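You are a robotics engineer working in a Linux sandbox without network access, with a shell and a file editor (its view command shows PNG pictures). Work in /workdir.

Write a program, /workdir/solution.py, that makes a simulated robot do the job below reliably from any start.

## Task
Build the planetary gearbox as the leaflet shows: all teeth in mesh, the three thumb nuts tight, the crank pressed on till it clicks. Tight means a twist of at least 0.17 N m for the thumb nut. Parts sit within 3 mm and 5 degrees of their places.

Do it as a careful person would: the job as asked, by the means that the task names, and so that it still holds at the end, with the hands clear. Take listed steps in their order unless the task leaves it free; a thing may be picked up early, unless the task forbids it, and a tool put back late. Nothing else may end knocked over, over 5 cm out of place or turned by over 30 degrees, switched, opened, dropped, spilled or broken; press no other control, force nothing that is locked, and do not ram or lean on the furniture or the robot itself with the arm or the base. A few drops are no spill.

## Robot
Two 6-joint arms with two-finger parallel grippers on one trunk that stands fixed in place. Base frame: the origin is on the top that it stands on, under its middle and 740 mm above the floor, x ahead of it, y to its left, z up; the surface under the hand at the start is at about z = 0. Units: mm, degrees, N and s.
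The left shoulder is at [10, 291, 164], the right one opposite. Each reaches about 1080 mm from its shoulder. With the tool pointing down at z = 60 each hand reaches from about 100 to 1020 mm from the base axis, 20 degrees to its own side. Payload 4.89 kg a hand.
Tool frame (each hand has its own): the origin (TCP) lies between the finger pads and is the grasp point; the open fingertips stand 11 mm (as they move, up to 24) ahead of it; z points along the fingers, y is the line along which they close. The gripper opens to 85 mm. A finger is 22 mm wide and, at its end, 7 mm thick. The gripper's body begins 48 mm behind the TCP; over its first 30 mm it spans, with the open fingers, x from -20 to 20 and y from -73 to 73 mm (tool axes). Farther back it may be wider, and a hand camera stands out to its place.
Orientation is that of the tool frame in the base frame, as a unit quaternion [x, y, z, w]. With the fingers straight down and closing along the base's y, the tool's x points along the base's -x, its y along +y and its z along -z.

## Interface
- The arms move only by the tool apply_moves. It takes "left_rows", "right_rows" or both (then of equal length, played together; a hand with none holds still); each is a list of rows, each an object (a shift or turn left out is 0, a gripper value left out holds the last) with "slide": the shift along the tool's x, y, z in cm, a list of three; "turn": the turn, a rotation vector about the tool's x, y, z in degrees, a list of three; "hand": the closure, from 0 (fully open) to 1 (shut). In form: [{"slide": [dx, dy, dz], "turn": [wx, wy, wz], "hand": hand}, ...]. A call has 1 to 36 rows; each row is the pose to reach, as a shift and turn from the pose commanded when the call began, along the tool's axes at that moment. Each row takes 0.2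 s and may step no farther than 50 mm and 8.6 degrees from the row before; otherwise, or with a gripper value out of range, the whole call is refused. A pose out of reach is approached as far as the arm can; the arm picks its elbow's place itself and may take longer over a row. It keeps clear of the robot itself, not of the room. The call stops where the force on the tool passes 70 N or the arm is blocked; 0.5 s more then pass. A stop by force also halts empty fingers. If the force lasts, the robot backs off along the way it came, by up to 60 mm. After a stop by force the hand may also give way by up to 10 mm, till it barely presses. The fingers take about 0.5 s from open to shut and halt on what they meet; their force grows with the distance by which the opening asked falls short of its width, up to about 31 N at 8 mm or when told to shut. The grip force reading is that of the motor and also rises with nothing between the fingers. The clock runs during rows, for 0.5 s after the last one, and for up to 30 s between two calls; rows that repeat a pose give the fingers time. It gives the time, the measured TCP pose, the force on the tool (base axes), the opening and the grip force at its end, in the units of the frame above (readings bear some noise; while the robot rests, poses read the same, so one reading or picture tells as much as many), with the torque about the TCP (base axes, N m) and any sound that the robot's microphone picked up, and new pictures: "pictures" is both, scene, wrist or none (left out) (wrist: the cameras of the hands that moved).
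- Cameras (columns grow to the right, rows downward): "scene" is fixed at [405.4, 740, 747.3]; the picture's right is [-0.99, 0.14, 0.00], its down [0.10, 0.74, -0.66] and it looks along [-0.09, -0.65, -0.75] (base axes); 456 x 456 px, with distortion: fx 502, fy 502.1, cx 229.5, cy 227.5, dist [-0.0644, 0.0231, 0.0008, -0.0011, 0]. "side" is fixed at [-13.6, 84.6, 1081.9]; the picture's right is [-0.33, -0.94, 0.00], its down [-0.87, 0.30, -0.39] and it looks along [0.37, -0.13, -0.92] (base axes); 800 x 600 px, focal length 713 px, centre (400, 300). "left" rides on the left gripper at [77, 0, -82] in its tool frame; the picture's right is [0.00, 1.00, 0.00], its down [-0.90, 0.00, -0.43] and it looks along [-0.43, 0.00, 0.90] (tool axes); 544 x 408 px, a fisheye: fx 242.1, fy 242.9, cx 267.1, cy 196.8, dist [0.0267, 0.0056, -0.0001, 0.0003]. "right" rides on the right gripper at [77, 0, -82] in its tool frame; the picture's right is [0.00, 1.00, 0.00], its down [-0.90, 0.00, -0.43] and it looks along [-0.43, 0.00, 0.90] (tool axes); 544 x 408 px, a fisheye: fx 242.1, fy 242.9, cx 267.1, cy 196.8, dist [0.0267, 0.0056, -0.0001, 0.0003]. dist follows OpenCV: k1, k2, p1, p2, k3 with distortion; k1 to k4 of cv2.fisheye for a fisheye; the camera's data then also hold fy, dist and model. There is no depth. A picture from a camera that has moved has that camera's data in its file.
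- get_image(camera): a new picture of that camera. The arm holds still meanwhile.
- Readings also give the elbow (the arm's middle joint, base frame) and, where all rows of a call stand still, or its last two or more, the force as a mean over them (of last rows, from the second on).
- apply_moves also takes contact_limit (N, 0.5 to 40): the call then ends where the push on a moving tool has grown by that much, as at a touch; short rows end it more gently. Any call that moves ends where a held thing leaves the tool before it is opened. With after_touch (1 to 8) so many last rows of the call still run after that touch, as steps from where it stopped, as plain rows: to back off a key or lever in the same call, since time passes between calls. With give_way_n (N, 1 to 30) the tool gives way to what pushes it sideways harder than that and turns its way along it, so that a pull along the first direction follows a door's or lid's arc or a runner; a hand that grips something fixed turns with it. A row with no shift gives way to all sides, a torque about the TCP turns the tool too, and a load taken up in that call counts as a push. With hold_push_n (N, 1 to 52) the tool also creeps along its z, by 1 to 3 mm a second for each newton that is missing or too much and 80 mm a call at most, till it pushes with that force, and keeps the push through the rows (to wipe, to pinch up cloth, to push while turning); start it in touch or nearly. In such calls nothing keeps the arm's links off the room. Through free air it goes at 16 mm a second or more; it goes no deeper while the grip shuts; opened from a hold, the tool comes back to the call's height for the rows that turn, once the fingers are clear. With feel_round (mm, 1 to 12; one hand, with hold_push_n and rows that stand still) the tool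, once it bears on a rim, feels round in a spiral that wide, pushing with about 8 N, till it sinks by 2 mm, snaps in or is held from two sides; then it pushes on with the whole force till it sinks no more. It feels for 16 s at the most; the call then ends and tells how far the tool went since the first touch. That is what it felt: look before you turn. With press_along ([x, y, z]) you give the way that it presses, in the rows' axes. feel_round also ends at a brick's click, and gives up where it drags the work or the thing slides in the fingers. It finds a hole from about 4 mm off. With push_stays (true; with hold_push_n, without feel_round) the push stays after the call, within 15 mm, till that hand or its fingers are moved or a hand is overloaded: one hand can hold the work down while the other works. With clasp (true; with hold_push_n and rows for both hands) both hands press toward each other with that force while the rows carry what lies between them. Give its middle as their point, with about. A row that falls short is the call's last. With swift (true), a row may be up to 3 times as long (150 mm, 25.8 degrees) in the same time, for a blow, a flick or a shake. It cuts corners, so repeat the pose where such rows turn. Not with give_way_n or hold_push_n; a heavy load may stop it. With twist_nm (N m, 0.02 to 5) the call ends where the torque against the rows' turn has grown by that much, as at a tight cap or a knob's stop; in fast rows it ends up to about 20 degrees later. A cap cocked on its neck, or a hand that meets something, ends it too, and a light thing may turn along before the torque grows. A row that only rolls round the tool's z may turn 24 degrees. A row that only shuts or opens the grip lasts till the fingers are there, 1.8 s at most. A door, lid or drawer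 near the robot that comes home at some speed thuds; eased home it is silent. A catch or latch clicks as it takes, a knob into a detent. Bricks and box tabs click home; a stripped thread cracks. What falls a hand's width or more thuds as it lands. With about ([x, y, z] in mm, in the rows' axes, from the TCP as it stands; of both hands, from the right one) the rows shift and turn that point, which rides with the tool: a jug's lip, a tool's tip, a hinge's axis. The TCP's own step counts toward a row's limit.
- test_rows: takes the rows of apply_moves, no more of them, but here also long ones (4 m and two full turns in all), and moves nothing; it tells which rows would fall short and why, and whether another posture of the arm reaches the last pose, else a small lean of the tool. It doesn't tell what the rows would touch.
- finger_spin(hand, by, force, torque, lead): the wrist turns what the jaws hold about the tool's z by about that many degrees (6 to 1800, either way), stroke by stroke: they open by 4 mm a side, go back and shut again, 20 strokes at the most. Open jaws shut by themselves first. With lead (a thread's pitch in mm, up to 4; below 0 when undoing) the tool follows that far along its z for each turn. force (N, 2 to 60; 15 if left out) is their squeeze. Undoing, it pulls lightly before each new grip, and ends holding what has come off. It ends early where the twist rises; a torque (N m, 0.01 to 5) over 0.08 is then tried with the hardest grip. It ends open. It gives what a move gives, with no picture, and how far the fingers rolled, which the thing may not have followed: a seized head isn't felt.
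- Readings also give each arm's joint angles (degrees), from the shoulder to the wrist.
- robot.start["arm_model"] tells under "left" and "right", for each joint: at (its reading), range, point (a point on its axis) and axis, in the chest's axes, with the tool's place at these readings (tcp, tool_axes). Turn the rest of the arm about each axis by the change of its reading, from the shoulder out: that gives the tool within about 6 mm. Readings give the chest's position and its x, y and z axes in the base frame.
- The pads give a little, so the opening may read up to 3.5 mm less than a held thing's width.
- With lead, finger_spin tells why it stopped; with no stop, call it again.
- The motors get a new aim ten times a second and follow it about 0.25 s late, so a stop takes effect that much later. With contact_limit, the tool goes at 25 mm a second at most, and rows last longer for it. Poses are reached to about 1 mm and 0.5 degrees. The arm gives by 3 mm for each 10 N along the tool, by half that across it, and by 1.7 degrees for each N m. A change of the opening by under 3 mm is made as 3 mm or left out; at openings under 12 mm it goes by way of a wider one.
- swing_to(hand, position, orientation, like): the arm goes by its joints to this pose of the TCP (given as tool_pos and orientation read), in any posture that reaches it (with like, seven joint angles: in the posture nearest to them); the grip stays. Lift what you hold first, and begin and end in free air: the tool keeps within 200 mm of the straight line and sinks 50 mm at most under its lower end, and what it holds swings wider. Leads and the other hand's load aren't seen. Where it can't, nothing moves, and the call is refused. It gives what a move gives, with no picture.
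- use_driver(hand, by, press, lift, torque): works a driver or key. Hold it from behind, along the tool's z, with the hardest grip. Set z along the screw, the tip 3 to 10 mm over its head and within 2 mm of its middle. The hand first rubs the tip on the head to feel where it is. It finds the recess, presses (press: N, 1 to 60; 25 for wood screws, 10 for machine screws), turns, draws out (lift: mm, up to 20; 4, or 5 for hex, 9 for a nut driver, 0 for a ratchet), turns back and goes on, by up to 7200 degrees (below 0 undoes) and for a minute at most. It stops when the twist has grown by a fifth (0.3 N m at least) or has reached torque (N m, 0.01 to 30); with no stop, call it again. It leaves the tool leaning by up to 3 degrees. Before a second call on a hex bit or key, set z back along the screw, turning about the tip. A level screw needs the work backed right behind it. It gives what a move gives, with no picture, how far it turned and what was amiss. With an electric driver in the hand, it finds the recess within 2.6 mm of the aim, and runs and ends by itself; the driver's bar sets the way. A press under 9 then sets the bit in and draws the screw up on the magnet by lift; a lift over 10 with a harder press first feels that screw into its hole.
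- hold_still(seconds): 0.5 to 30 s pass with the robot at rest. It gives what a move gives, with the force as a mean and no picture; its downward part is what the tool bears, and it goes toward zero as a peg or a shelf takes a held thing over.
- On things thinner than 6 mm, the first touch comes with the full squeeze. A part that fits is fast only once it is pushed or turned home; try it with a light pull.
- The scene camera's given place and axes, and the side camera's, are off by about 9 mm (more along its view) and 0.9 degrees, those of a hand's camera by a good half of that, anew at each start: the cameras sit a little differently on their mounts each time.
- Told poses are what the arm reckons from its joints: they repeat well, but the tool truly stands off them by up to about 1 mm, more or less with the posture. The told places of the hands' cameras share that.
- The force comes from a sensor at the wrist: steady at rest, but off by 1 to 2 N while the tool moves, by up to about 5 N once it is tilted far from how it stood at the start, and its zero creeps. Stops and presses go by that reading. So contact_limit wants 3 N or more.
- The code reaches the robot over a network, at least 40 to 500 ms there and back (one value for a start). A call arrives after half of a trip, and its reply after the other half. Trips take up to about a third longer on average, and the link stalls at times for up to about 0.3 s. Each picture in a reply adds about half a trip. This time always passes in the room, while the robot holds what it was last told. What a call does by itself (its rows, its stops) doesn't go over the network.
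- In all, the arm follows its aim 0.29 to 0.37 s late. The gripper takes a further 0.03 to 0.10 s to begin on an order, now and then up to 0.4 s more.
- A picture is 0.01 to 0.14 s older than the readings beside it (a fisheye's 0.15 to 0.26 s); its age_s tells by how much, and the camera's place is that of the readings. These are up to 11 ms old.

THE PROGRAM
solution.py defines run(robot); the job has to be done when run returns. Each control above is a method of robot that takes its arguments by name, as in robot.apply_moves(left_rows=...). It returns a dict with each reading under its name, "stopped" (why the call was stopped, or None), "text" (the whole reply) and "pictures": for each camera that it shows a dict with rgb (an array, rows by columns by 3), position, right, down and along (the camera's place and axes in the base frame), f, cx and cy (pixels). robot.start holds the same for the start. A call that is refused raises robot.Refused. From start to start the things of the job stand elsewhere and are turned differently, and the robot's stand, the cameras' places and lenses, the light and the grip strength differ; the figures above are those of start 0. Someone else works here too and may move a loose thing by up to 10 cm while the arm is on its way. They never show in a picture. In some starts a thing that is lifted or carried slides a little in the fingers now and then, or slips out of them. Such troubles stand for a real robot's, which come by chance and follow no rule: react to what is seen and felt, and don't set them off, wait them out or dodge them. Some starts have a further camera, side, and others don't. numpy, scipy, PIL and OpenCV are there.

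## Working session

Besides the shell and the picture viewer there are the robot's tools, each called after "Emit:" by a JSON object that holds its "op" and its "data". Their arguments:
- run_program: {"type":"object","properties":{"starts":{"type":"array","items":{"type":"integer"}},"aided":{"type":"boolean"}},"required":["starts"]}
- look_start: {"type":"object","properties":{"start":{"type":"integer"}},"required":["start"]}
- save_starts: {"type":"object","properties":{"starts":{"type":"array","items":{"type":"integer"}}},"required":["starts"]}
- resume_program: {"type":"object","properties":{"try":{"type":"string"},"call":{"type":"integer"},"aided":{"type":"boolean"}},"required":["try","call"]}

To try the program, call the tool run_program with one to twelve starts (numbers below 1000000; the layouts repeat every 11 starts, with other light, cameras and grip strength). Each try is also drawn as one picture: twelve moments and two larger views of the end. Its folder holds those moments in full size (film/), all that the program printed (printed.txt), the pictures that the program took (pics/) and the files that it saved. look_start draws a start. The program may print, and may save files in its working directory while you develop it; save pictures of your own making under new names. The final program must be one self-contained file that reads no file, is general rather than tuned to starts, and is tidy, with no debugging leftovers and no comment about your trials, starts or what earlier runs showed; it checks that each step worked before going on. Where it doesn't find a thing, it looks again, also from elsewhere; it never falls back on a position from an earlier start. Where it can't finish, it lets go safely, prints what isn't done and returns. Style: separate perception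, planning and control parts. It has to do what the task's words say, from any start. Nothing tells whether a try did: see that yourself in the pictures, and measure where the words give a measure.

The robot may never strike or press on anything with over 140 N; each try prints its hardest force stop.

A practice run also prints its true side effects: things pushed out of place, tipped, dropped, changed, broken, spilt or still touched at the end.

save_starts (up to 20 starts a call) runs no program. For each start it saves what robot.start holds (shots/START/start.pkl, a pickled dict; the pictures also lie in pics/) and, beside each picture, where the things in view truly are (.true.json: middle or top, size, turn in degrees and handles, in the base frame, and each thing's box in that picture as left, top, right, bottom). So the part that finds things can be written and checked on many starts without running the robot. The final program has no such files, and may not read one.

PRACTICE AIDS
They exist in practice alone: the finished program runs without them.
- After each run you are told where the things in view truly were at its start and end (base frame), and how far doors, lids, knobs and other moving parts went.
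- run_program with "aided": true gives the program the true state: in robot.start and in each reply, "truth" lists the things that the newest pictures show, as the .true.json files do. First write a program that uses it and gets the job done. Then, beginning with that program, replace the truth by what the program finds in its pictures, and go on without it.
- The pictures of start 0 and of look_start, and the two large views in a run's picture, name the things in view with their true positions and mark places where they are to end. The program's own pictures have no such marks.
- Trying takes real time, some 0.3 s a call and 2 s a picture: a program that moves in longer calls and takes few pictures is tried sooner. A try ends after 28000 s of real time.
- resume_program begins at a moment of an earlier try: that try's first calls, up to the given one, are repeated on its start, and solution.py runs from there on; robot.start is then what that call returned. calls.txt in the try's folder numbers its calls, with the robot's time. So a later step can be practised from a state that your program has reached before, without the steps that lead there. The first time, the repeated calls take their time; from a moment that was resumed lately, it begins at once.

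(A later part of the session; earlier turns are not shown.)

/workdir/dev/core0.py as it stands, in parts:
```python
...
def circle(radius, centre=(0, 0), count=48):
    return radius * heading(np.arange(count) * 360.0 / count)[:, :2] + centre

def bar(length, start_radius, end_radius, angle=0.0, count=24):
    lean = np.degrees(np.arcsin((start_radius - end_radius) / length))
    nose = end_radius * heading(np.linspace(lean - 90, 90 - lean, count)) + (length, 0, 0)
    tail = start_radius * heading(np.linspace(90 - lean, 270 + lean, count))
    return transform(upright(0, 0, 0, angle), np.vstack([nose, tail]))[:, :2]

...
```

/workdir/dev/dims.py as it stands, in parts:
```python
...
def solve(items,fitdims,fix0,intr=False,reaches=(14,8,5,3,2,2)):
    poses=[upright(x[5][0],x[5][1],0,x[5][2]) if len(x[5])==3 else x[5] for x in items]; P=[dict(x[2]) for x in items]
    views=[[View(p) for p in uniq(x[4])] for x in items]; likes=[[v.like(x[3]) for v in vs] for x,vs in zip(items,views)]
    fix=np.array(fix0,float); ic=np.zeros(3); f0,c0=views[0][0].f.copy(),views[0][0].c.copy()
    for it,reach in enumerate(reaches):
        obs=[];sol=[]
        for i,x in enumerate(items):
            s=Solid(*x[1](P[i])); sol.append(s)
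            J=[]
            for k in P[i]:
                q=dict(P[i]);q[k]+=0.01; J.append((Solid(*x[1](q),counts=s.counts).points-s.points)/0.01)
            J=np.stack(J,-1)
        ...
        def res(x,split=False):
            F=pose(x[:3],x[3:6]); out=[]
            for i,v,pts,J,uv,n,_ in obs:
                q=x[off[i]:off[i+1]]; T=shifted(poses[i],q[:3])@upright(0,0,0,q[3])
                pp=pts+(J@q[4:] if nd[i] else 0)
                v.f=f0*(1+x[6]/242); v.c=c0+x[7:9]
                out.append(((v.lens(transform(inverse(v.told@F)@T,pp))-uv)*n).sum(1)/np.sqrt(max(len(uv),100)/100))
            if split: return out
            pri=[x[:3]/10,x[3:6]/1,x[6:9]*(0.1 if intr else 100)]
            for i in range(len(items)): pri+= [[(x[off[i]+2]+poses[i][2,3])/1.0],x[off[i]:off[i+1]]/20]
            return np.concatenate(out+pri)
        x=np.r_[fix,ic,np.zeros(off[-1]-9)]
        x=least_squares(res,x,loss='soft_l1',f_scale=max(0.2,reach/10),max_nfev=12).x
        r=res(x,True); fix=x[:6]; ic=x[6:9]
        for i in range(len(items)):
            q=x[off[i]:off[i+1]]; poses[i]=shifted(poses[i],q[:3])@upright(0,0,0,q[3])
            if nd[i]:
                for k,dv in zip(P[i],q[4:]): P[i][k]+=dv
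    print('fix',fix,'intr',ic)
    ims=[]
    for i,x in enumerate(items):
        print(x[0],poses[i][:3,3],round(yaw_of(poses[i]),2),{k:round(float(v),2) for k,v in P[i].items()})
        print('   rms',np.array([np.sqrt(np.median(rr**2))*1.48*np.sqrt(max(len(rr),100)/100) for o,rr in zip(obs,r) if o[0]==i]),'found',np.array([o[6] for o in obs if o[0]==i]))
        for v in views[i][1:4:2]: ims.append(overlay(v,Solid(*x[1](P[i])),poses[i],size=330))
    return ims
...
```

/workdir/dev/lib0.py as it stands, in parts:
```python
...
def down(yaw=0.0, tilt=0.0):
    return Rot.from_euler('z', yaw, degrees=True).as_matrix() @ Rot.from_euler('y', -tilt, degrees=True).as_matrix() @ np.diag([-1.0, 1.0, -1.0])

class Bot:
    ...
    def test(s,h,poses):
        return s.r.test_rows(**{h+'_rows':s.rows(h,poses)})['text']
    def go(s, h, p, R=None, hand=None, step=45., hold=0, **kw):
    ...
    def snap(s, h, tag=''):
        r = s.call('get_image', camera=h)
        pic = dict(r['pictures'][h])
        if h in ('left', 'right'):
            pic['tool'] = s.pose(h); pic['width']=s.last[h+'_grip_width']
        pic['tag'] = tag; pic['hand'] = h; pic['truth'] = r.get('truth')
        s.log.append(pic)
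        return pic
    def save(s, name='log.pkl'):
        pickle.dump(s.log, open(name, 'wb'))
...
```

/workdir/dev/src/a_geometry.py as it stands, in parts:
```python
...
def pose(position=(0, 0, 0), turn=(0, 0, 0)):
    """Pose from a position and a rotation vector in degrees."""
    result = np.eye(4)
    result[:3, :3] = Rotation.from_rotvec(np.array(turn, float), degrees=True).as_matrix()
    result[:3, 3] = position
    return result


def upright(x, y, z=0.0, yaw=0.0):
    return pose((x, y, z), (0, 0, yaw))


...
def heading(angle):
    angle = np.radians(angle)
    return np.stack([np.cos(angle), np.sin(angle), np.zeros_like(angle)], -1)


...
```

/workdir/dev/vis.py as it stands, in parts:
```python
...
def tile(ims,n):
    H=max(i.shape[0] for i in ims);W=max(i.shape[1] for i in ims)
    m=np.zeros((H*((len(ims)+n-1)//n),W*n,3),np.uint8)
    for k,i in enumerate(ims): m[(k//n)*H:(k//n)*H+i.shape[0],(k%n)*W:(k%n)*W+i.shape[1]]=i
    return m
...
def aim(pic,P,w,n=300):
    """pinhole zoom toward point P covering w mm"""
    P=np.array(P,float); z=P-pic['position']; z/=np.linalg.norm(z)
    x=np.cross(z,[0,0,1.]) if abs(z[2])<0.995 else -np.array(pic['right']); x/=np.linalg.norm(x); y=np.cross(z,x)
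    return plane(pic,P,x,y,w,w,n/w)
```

View /workdir/dev/v/a.png

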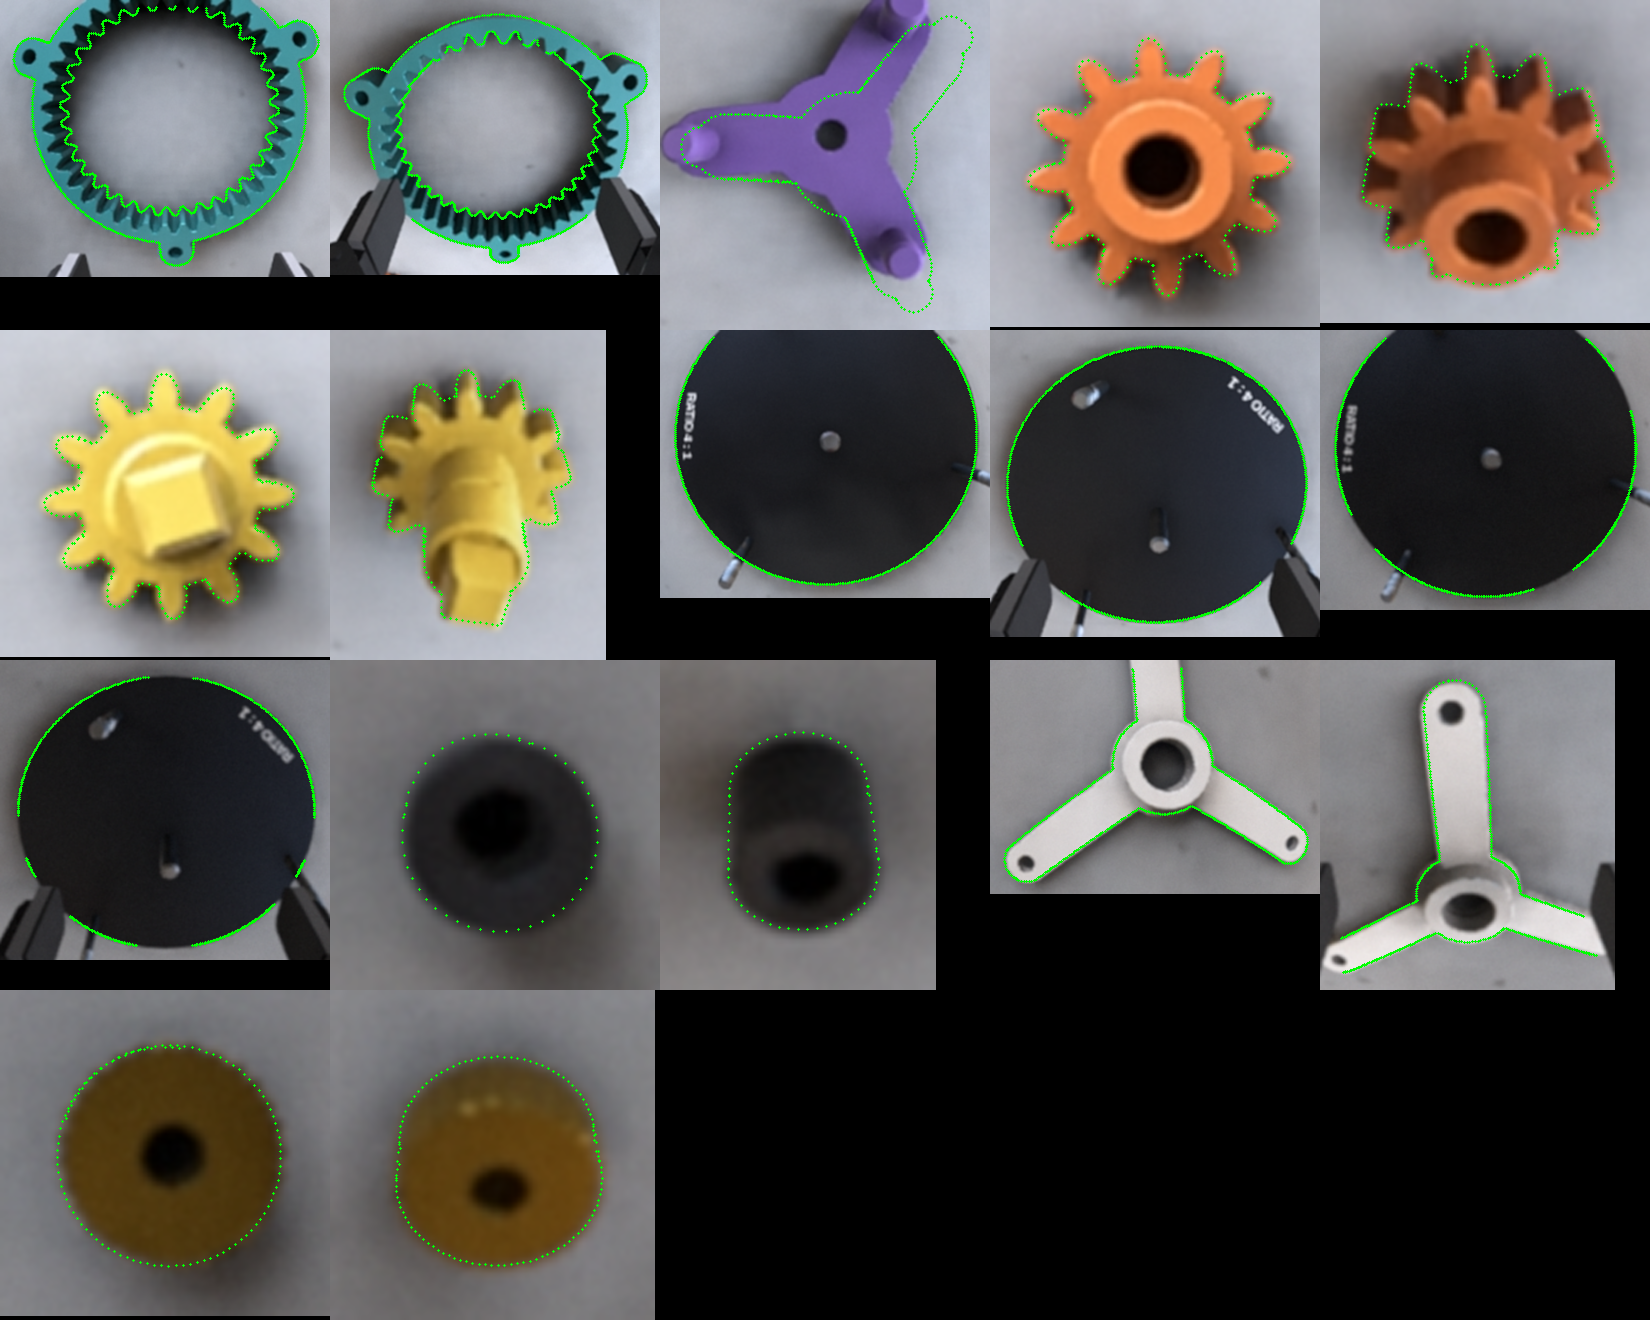

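```bash
cd /workdir
cat dev/lib0.py > solution.py; cat >> solution.py <<'EOF'
import re
def run(robot):
    b = Bot(robot)
    b.go('right', [400,-415,300], down(0))
    b.go('left', [400,420,300], down(0))
    def short(t):
        m=re.search(r'\(row (\d+): (.*?); short by ([\d.]+)',t)
        return (int(m.group(1)),m.group(2),float(m.group(3))) if m else None
    for lean in (0,15,28):
        for z in (15,60,120,200):
            o=[]
            for yaw in (-150,-120,-90,-60,0,60,90,120,150,180):
                R=down(yaw,lean)
                s=short(b.test('right',[([420,-420,200],down(yaw/2)),([420,-420,z],R),([160,-420,z],R)]))
                o.append('ok' if s is None else f'{100+s[2]:.0f}' if s[0]==3 else s[1][:7])
            print(lean,z,o)
    for z in (15,100,200,300):
        o=[]
        for yaw in (0,-90,90,-170):
            R=down(yaw); s=short(b.test('right',[([300,-100,200],down(yaw/2)),([300,0,z],R),([0,0,z],R)])); o.append(s)
        print('mast',z,o)
    def orbit(h, c, z, name, yaws, side=()):
        c=np.array([*c,0.])
        b.go(h, c+[0,0,130])
        for k,yaw in enumerate(yaws):
            R = down(yaw); f = -R[:,0]
            if k%2==0: b.go(h, c+[0,0,z], R,hold=3)
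            else: b.go(h, c+f*(45 if name in('ring','base','bridge') else 65)+[0,0,z], R,hold=3)
            b.snap(h, name)
        for yaw,dist in side:
            R = down(yaw); f = -R[:,0]
            b.go(h, c+[0,0,110], R)
            b.go(h, c-f*dist+[0,0,110], down(yaw,28)); b.go(h, c-f*dist+[0,0,45],hold=3); b.snap(h,name+' side')
            b.go(h, c-f*dist+[0,0,110])
        b.go(h, c+[0,0,130], down(0))
    # layout 6
    orbit('left',(322.5,190),42,'ring',(-120,-90,-30,0,60,90,120),[(150,90)])
    orbit('left',(543,327),45,'carrier',(-20,0,30,60,90,120),[(0,55)])
    orbit('left',(490,408),42,'planet',(-120,-90,-30,0,60,90,120),[(30,40)])
    b.go('left',[300,150,130])
    orbit('left',(139,118),68,'sun',(-170,-150,-120,-90),[(-170,60)])
    b.go('left',[300,150,130])
    orbit('left',(276,0),75,'base',(-120,-90,-30,0,60,90,120),[(-90,110),(-170,110)])
    b.go('left',[400,420,200])
    orbit('right',(276,0),75,'base',(-120,-90,-30,0,60,90,120))
    orbit('right',(429,-234),32,'spacer',(-120,-90,-30,0,60,90,120),[(0,30)])
    orbit('right',(365,-362),32,'bridge',(-120,-90,-30,0,60,90,120),[(150,70)])
    orbit('right',(313,-169),32,'nut',(-120,-90,-30,0,60,90,120),[(150,30)])
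    orbit('right',(245,-285),45,'crank',(60,90,120,150,170),[(170,45),(120,45)])
    b.go('right',[350,-420,250],down(0)); b.go('right',[400,-450,350],down(-100,40),hold=2); b.snap('right','cam')
    b.save()
EOF
```

```text
(no output)
```

Emit:
{"op": "run_program", "data": {"starts": [6]}}

```text
start 6: the program ran to its end; ended at 437 s after 347 calls; force stops 0; side effects: none; picture: runs/006_start6/film.png
truly, at the start (base frame, mm): gearbox base middle [276.0, 0.0, 29.0], turned -79.0 degrees; ring gear middle [329.0, 190.0, 10.0], turned -91.0 degrees; planet carrier middle [543.0, 327.0, 14.0], turned -92.0 degrees; planet gear middle [447.0, 141.0, 12.0], turned 99.0 degrees; planet gear middle [490.0, 408.0, 12.0], turned 177.0 degrees; planet gear middle [206.0, 167.0, 12.0], turned 3.0 degrees; sun gear middle [139.0, 118.0, 26.0], turned 171.0 degrees; spacer middle [429.0, -234.0, 8.0], turned -4.0 degrees; spacer middle [244.0, -127.0, 8.0], turned 141.0 degrees; spacer middle [120.0, -139.0, 8.0], turned -7.0 degrees; bearing bridge middle [381.0, -357.0, 7.0], turned -72.0 degrees; thumb nut middle [313.0, -169.0, 7.0], turned -113.0 degrees; thumb nut middle [449.0, -45.0, 7.0], turned -118.0 degrees; thumb nut middle [401.0, -140.0, 7.0], turned 125.0 degrees; crank middle [245.0, -285.0, 10.0], turned -121.0 degrees; gearbox leaflet middle [616.0, 10.0, 133.0], turned -83.0 degrees
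truly, at the end (base frame, mm): gearbox base middle [269.0, 7.0, 29.0], turned -82.0 degrees; ring gear middle [329.0, 190.0, 10.0], turned -91.0 degrees; planet carrier middle [543.0, 327.0, 14.0], turned -92.0 degrees; planet gear middle [447.0, 141.0, 12.0], turned 99.0 degrees; planet gear middle [490.0, 408.0, 12.0], turned 177.0 degrees; planet gear middle [206.0, 167.0, 12.0], turned 3.0 degrees; sun gear middle [139.0, 118.0, 26.0], turned 171.0 degrees; spacer middle [429.0, -234.0, 8.0], turned -4.0 degrees; spacer middle [244.0, -127.0, 8.0], turned 141.0 degrees; spacer middle [120.0, -139.0, 8.0], turned -7.0 degrees; bearing bridge middle [381.0, -357.0, 7.0], turned -72.0 degrees; thumb nut middle [313.0, -169.0, 7.0], turned -113.0 degrees; thumb nut middle [449.0, -45.0, 7.0], turned -118.0 degrees; thumb nut middle [401.0, -140.0, 7.0], turned 125.0 degrees; crank middle [245.0, -285.0, 10.0], turned -121.0 degrees
nd (1 is at the shoulder)', 58.0)]
mast 200 [(3, "the arm would meet the robot's body", 67.0), (3, "the arm would meet the robot's body", 61.0), (3, "the arm would meet the robot's body", 61.0), (2, 'joint 6 at its end (1 is at the shoulder)', 42.0)]
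mast 300 [(3, "the arm would meet the robot's body", 44.0), (3, "the arm would meet the robot's body", 37.0), (3, "the arm would meet the robot's body", 37.0), (2, 'joint 6 at its end (1 is at the shoulder)', 58.0)]
stopped None [277.   -0.1  77.2] ['left hand out of reach, approached as far as the arm can: row 2 (row 2: joint 6 at its end (1 is at the shoulder); short by 2.0 mm and 7.0 degrees)']
stopped None [277.2   0.9  77.3] ['left hand out of reach, approached as far as the arm can: row 1 (row 1: joint 6 at its end (1 is at the shoulder); short by 6.0 mm and 8.0 degrees)']
stopped None [276.3  92.9 109.9] ['left hand out of reach, approached as far as the arm can: row 2 (row 2: joint 6 at its end (1 is at the shoulder); short by 10.0 mm and 5.0 degrees)']
stopped None [278.4  93.1 110. ] ['left hand out of reach, approached as far as the arm can: row 1 (row 1: joint 6 at its end (1 is at the shoulder); short by 17.0 mm and 8.0 degrees)']
stopped None [ 244.9 -285.    49.7] ["right hand out of reach, approached as far as the arm can: row 8 (row 8: the arm would meet the robot's body; short by 5.0 mm and 3.0 degrees)"]
stopped None [ 244.8 -278.4   44.8] ["right hand out of reach, approached as far as the arm can: row 4 (row 4: the arm would meet the robot's body; short by 6.0 mm and 3.0 degrees)"]
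stopped None [ 244.9 -278.5   44.7] ["right hand out of reach, approached as far as the arm can: row 1 (row 1: the arm would meet the robot's body; short by 15.0 mm and 8.0 degrees)"]
stopped None [ 244.9 -278.5   44.7] ["right hand out of reach, approached as far as the arm can: row 1 (row 1: the arm would meet the robot's body; short by 1.0 mm and 5.0 degrees)"]
stopped None [ 265.6 -322.8  111. ] ["right hand out of reach, approached as far as the arm can: row 2 (row 2: the arm would meet the robot's body; short by 4.0 mm and 10.0 degrees)"]
stopped None [ 265.6 -322.8  111. ] ["right hand out of reach, approached as far as the arm can: row 1 (row 1: the arm would meet the robot's body; short by 14.0 mm and 8.0 degrees)"]
stopped None [ 311.5 -364.   192.3] ['right hand out of reach, approached as far as the arm can: row 7 (row 7: joint 6 at its end (1 is at the shoulder); short by 16.0 mm and 8.0 degrees)']
```

```bash
cd /workdir; head -16 runs/006_start6/printed.txt | cut -c1-250; cd dev; python3 -c "
from vis import *
L=pickle.load(open('../runs/006_start6/log.pkl','rb'))
print([(i,p['tag']) for i,p in enumerate(L) if 'side' in p['tag']])
C={'ring':([322.5,190,10],150),'carrier':([543,327,14],100),'planet':([490,408,12],55),'sun':([139,118,26],70),'base':([276,0,25],180),'spacer':([429,-234,8],36),'bridge':([365,-362,7],90),'nut':([313,-169,7],36),'crank':([245,-285,10],80)}
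ims=[aim(p,*C[p['tag'].split()[0]],380) for p in L if 'side' in p['tag']]
ims.append(cv2.resize(L[-1]['rgb'],(380,285)))
save('a',tile(ims,4))
"
```

```text
0 15 ['258', '258', '258', '258', '258', '258', '258', '258', '306', 'joint 6']
0 60 ['218', '218', '218', '225', '218', '218', '218', '218', '306', 'joint 6']
0 120 ['211', '214', '195', '210', '193', '214', '195', '191', '306', 'joint 6']
0 200 ['192', '192', '180', '160', '184', '192', '180', '162', '306', 'joint 6']
15 15 ['198', '223', '257', '292', '330', '286', '241', '204', '317', 'joint 6']
15 60 ['162', '185', '227', '269', '307', '241', '206', '190', '317', 'joint 6']
15 120 ['172', '170', '165', '215', '245', '246', '219', '173', '317', 'joint 6']
15 200 ['147', '142', '148', '156', '217', '229', '211', '167', '317', 'joint 6']
28 15 ['145', '188', '246', '317', 'the arm', '300', '210', '174', '328', 'joint 6']
28 60 ['127', '150', '223', '296', 'the arm', '261', '208', '174', '328', 'joint 6']
28 120 ['142', '141', '160', '248', '333', '268', '230', '174', '328', 'joint 6']
28 200 ['123', '135', '143', '166', '267', '249', '225', '174', '328', 'joint 6']
mast 15 [(3, "the arm would meet the robot's body", 111.0), (3, "the arm would meet the robot's body", 123.0), (3, "the arm would meet the robot's body", 123.0), (2, 'joint 6 at its end (1 is at the shoulder)', 85.0)]
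mast 100 [(3, "the arm would meet the robot's body", 91.0), (3, "the arm would meet the robot's body", 85.0), (3, "the arm would meet the robot's body", 85.0), (2, 'joint 6 at its end (1 is at the shoulder)', 58.0)]
mast 200 [(3, "the arm would meet the robot's body", 67.0), (3, "the arm would meet the robot's body", 61.0), (3, "the arm would meet the robot's body", 61.0), (2, 'joint 6 at its end (1 is at the shoulder)', 42.0)]
mast 300 [(3, "the arm would meet the robot's body", 44.0), (3, "the arm would meet the robot's body", 37.0), (3, "the arm would meet the robot's body", 37.0), (2, 'joint 6 at its end (1 is at the shoulder)', 58.0)]
[(7, 'ring side'), (14, 'carrier side'), (22, 'planet side'), (27, 'sun side'), (35, 'base side'), (36, 'base side'), (51, 'spacer side'), (59, 'bridge side'), (67, 'nut side'), (73, 'crank side'), (74, 'crank side')]
```

View /workdir/dev/v/a.png

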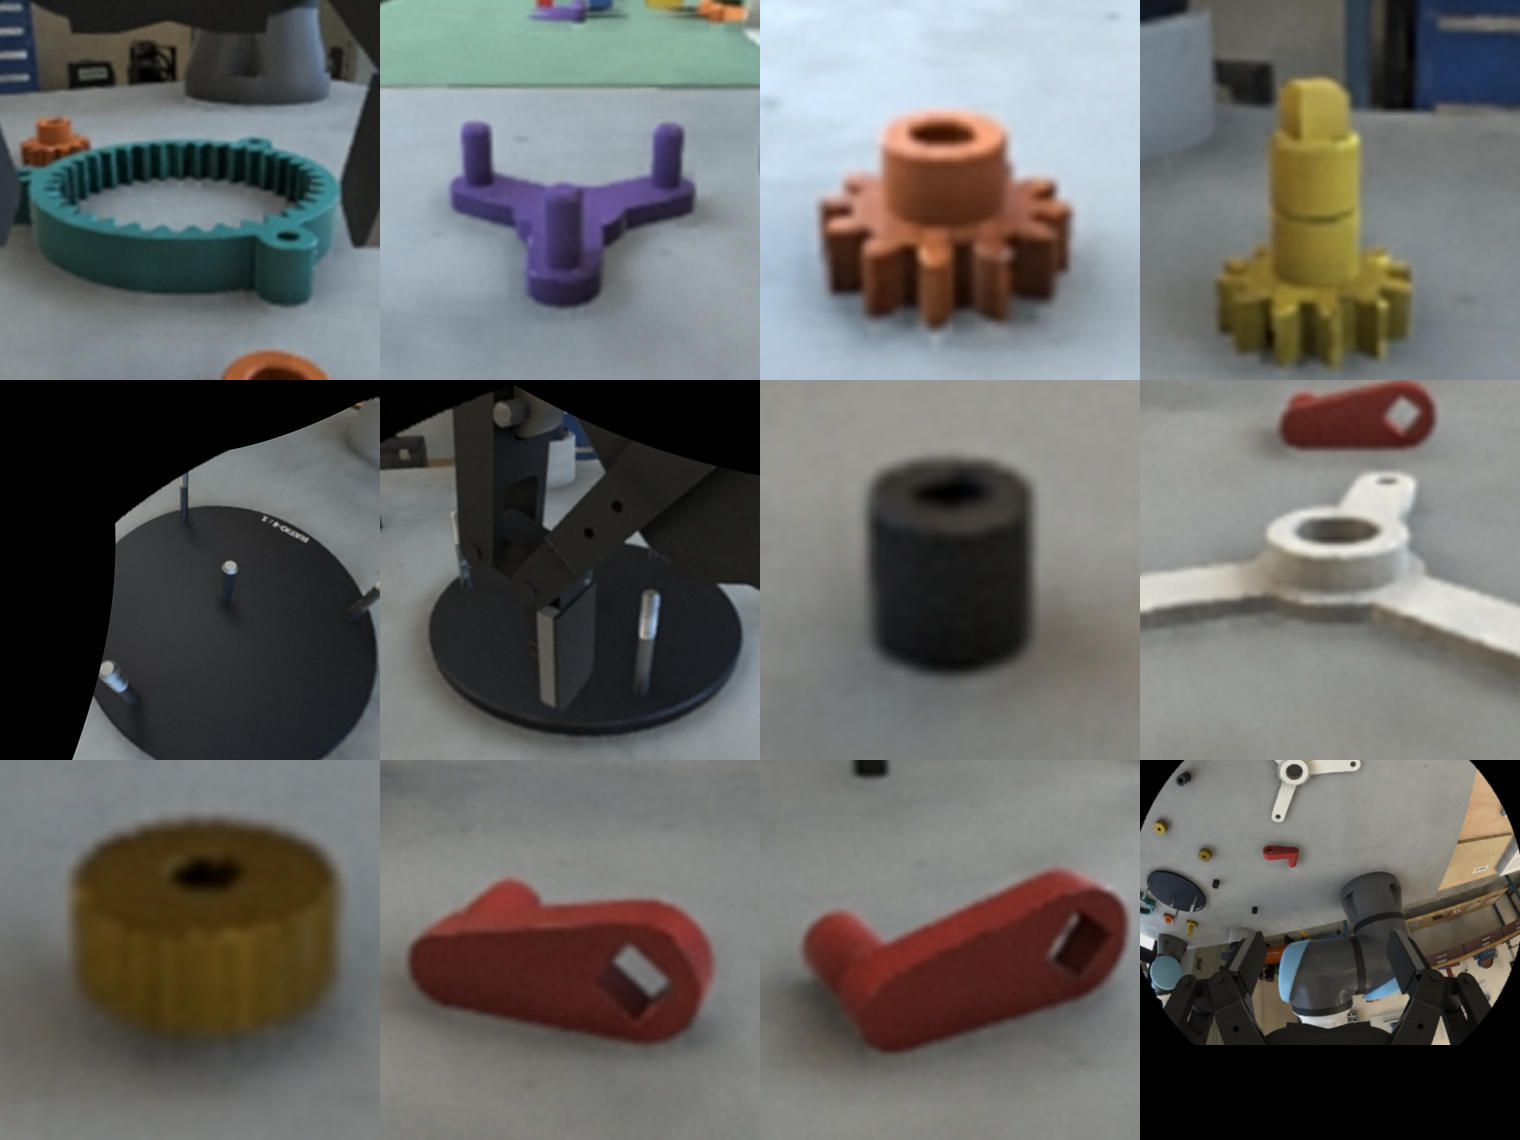

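```bash
cd /workdir
cd dev; cat > dims2.py <<'EOF'
from dims import *
L=pickle.load(open('../runs/006_start6/log.pkl','rb'))
def tag(t,h=None,side=True): return [p for p in L if p['tag'].split()[0]==t and (h is None or p['hand']==h) and (side or 'side' not in p['tag'])]
def hub(c,yaw,d): return (*(np.array(c)+d*heading(yaw+90.)[:2]),yaw)
def cyl2(p): return [(circle(p['R'],count=120 if p['R']>40 else 48),0,p['h'])],[]
def crank(p): return [(bar(p['L'],p['a'],p['b']),0,p['h']),(circle(p['k'],(p['L2'],0),24),p['h'],p['H'])],[(circle(p['sq']*2**.5,count=4),0,p['h'])]
A=[('ring',ring,dict(R=63.5,h=20,L=70,lug=8.5,r0=52,w0=3.6,w1=2.4,r1=57.5,w2=1.0),180,tag('ring'),hub((329,190),-91,-7.5)),
('carrier',carrier,dict(hub=18,h=6,L=36,w=10,pin=5,H=28),265,tag('carrier'),hub((543,327),-92,9)),
('planet',planet,dict(G,hub=10,H=24),20,tag('planet'),(490,408,177)),
('sun',sun,dict(G,hub=8.5,h2=40,H=52,sq=5.5,sa=0.),50,tag('sun'),(139,118,171)),
('baseL',cyl,dict(R=82,h=4),'black',tag('base','left',False),upright(276,0,3))]
ims=solve(A,True,np.zeros(6))
cr=upright(245,-285,0,-121)@pose((0,0,12),(90,0,0))@pose((0,0,0),(0,0,-6.7))@pose((-17,0,-18))
B=[('baseR',cyl,dict(R=82,h=4),'black',tag('base','right',False),upright(269,7,3)),
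('spacer',cyl,dict(R=7.2,h=15),'black',tag('spacer'),(429,-234,0)),
('nut',cyl,dict(R=11.7,h=10),42,tag('nut'),upright(313,-169,3)),
('crank',crank,dict(L=38,a=12,b=8,h=12,k=7,L2=38,H=36,sq=5.5),0,tag('crank'),cr)]
ims+=solve(B,True,np.zeros(6))
vis.save('a',vis.tile(ims,6))
EOF
sed -i 's/pri+= \[\[(x\[off\[i\]+2\]+poses\[i\]\[2,3\])\/1.0\]/pri+= [[(x[off[i]+2]+poses[i][2,3]-z0[i])\/1.0]/; s/^    fix=np.array(fix0,float); /    z0=[p[2,3] for p in poses]; fix=np.array(fix0,float); /; s/T=shifted(poses\[i\],q\[:3\])@upright(0,0,0,q\[3\])/T=shifted(turned_about(poses[i],poses[i][:3,3],(0,0,q[3])),q[:3])/; s/poses\[i\]=shifted(poses\[i\],q\[:3\])@upright(0,0,0,q\[3\])/poses[i]=shifted(turned_about(poses[i],poses[i][:3,3],(0,0,q[3])),q[:3])/; s/size=330/size=270/' dims.py; time python3 dims2.py
```

```text
fix [ -4.29  -1.37 -18.56  -0.01   0.63  -0.38] intr [-0. -0.  0.]
ring [322.42 189.47   1.15] -91.33 {'R': 63.09, 'h': 19.44, 'L': 69.48, 'lug': 8.75, 'r0': 52.39, 'w0': 3.43, 'w1': 2.29, 'r1': 57.27, 'w2': 0.95}
   rms [0.43 0.39 0.44 0.53 0.47 0.48 0.51 0.37] found [0.93 0.86 0.83 0.86 0.9  0.96 0.87 0.95]
carrier [552.17 325.54   1.03] -91.52 {'hub': 17.0, 'h': 7.45, 'L': 36.14, 'w': 9.87, 'pin': 4.83, 'H': 26.6}
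   rms [0.26 0.68 0.3  0.57 0.22 0.43 0.4 ] found [0.82 1.   0.92 0.98 0.89 1.   0.89]
planet [490.35 406.85   1.28] 176.69 {'r0': 14.79, 'w0': 2.35, 'w1': 2.21, 'w2': 1.61, 'r1': 20.29, 'w3': 0.68, 'h': 11.05, 'hub': 9.94, 'H': 23.14}
   rms [0.28 0.4  0.35 0.74 0.29 0.5  0.24 0.44] found [0.97 0.93 0.98 0.87 0.98 0.84 0.99 0.93]
sun [138.97 116.99   1.16] 171.36 {'r0': 14.89, 'w0': 1.96, 'w1': 2.26, 'w2': 1.54, 'r1': 20.25, 'w3': 0.76, 'h': 10.92, 'hub': 8.91, 'h2': 40.3, 'H': 50.31, 'sq': 4.8, 'sa': 1.97}
   rms [0.55 0.49 0.44 0.51 0.43] found [0.96 0.9  1.   0.9  0.96]
baseL [270.89   1.24   3.08] 0.35 {'R': 82.58, 'h': 0.14}
   rms [0.02  nan  nan  nan  nan  nan 0.05] found [0. 0. 0. 0. 0. 0. 0.]
fix [-0.79  0.56  7.51  0.3   0.66  0.14] intr [-0.  0.  0.]
baseR [268.57   7.96   8.51] -0.45 {'R': 81.8, 'h': 0.0}
   rms [0.24 0.32 0.21 0.23 0.18 0.22 0.29] found [0.96 0.98 0.98 0.98 0.98 0.96 0.93]
spacer [ 428.39 -233.07    0.55] 0.72 {'R': 7.4, 'h': 14.0}
   rms [0.2  0.25 0.44 0.21 0.3  0.53 0.25 0.25] found [1.   1.   1.   1.   0.68 1.   1.   1.  ]
nut [ 312.87 -168.07    2.97] -7.3 {'R': 11.62, 'h': 9.62}
   rms [0.3  0.47 0.28 0.54 0.23 0.57 0.42 0.45] found [1.   1.   0.94 1.   1.   1.   1.   1.  ]
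crank [ 268.99 -278.83   12.25] -120.54 {'L': 37.68, 'a': 11.79, 'b': 7.84, 'h': 10.73, 'k': 6.83, 'L2': 37.69, 'H': 34.71, 'sq': 5.57}
   rms [0.38 0.46 0.27 0.37 0.45] found [0.89 0.97 1.   1.   1.  ]
numpy/_core/fromnumeric.py:3860: RuntimeWarning: Mean of empty slice.
  return _methods._mean(a, axis=axis, dtype=dtype,
numpy/_core/_methods.py:144: RuntimeWarning: invalid value encountered in scalar divide
  ret = ret.dtype.type(ret / rcount)

real	0m22.426s
user	0m32.006s
sys	0m0.835s
```

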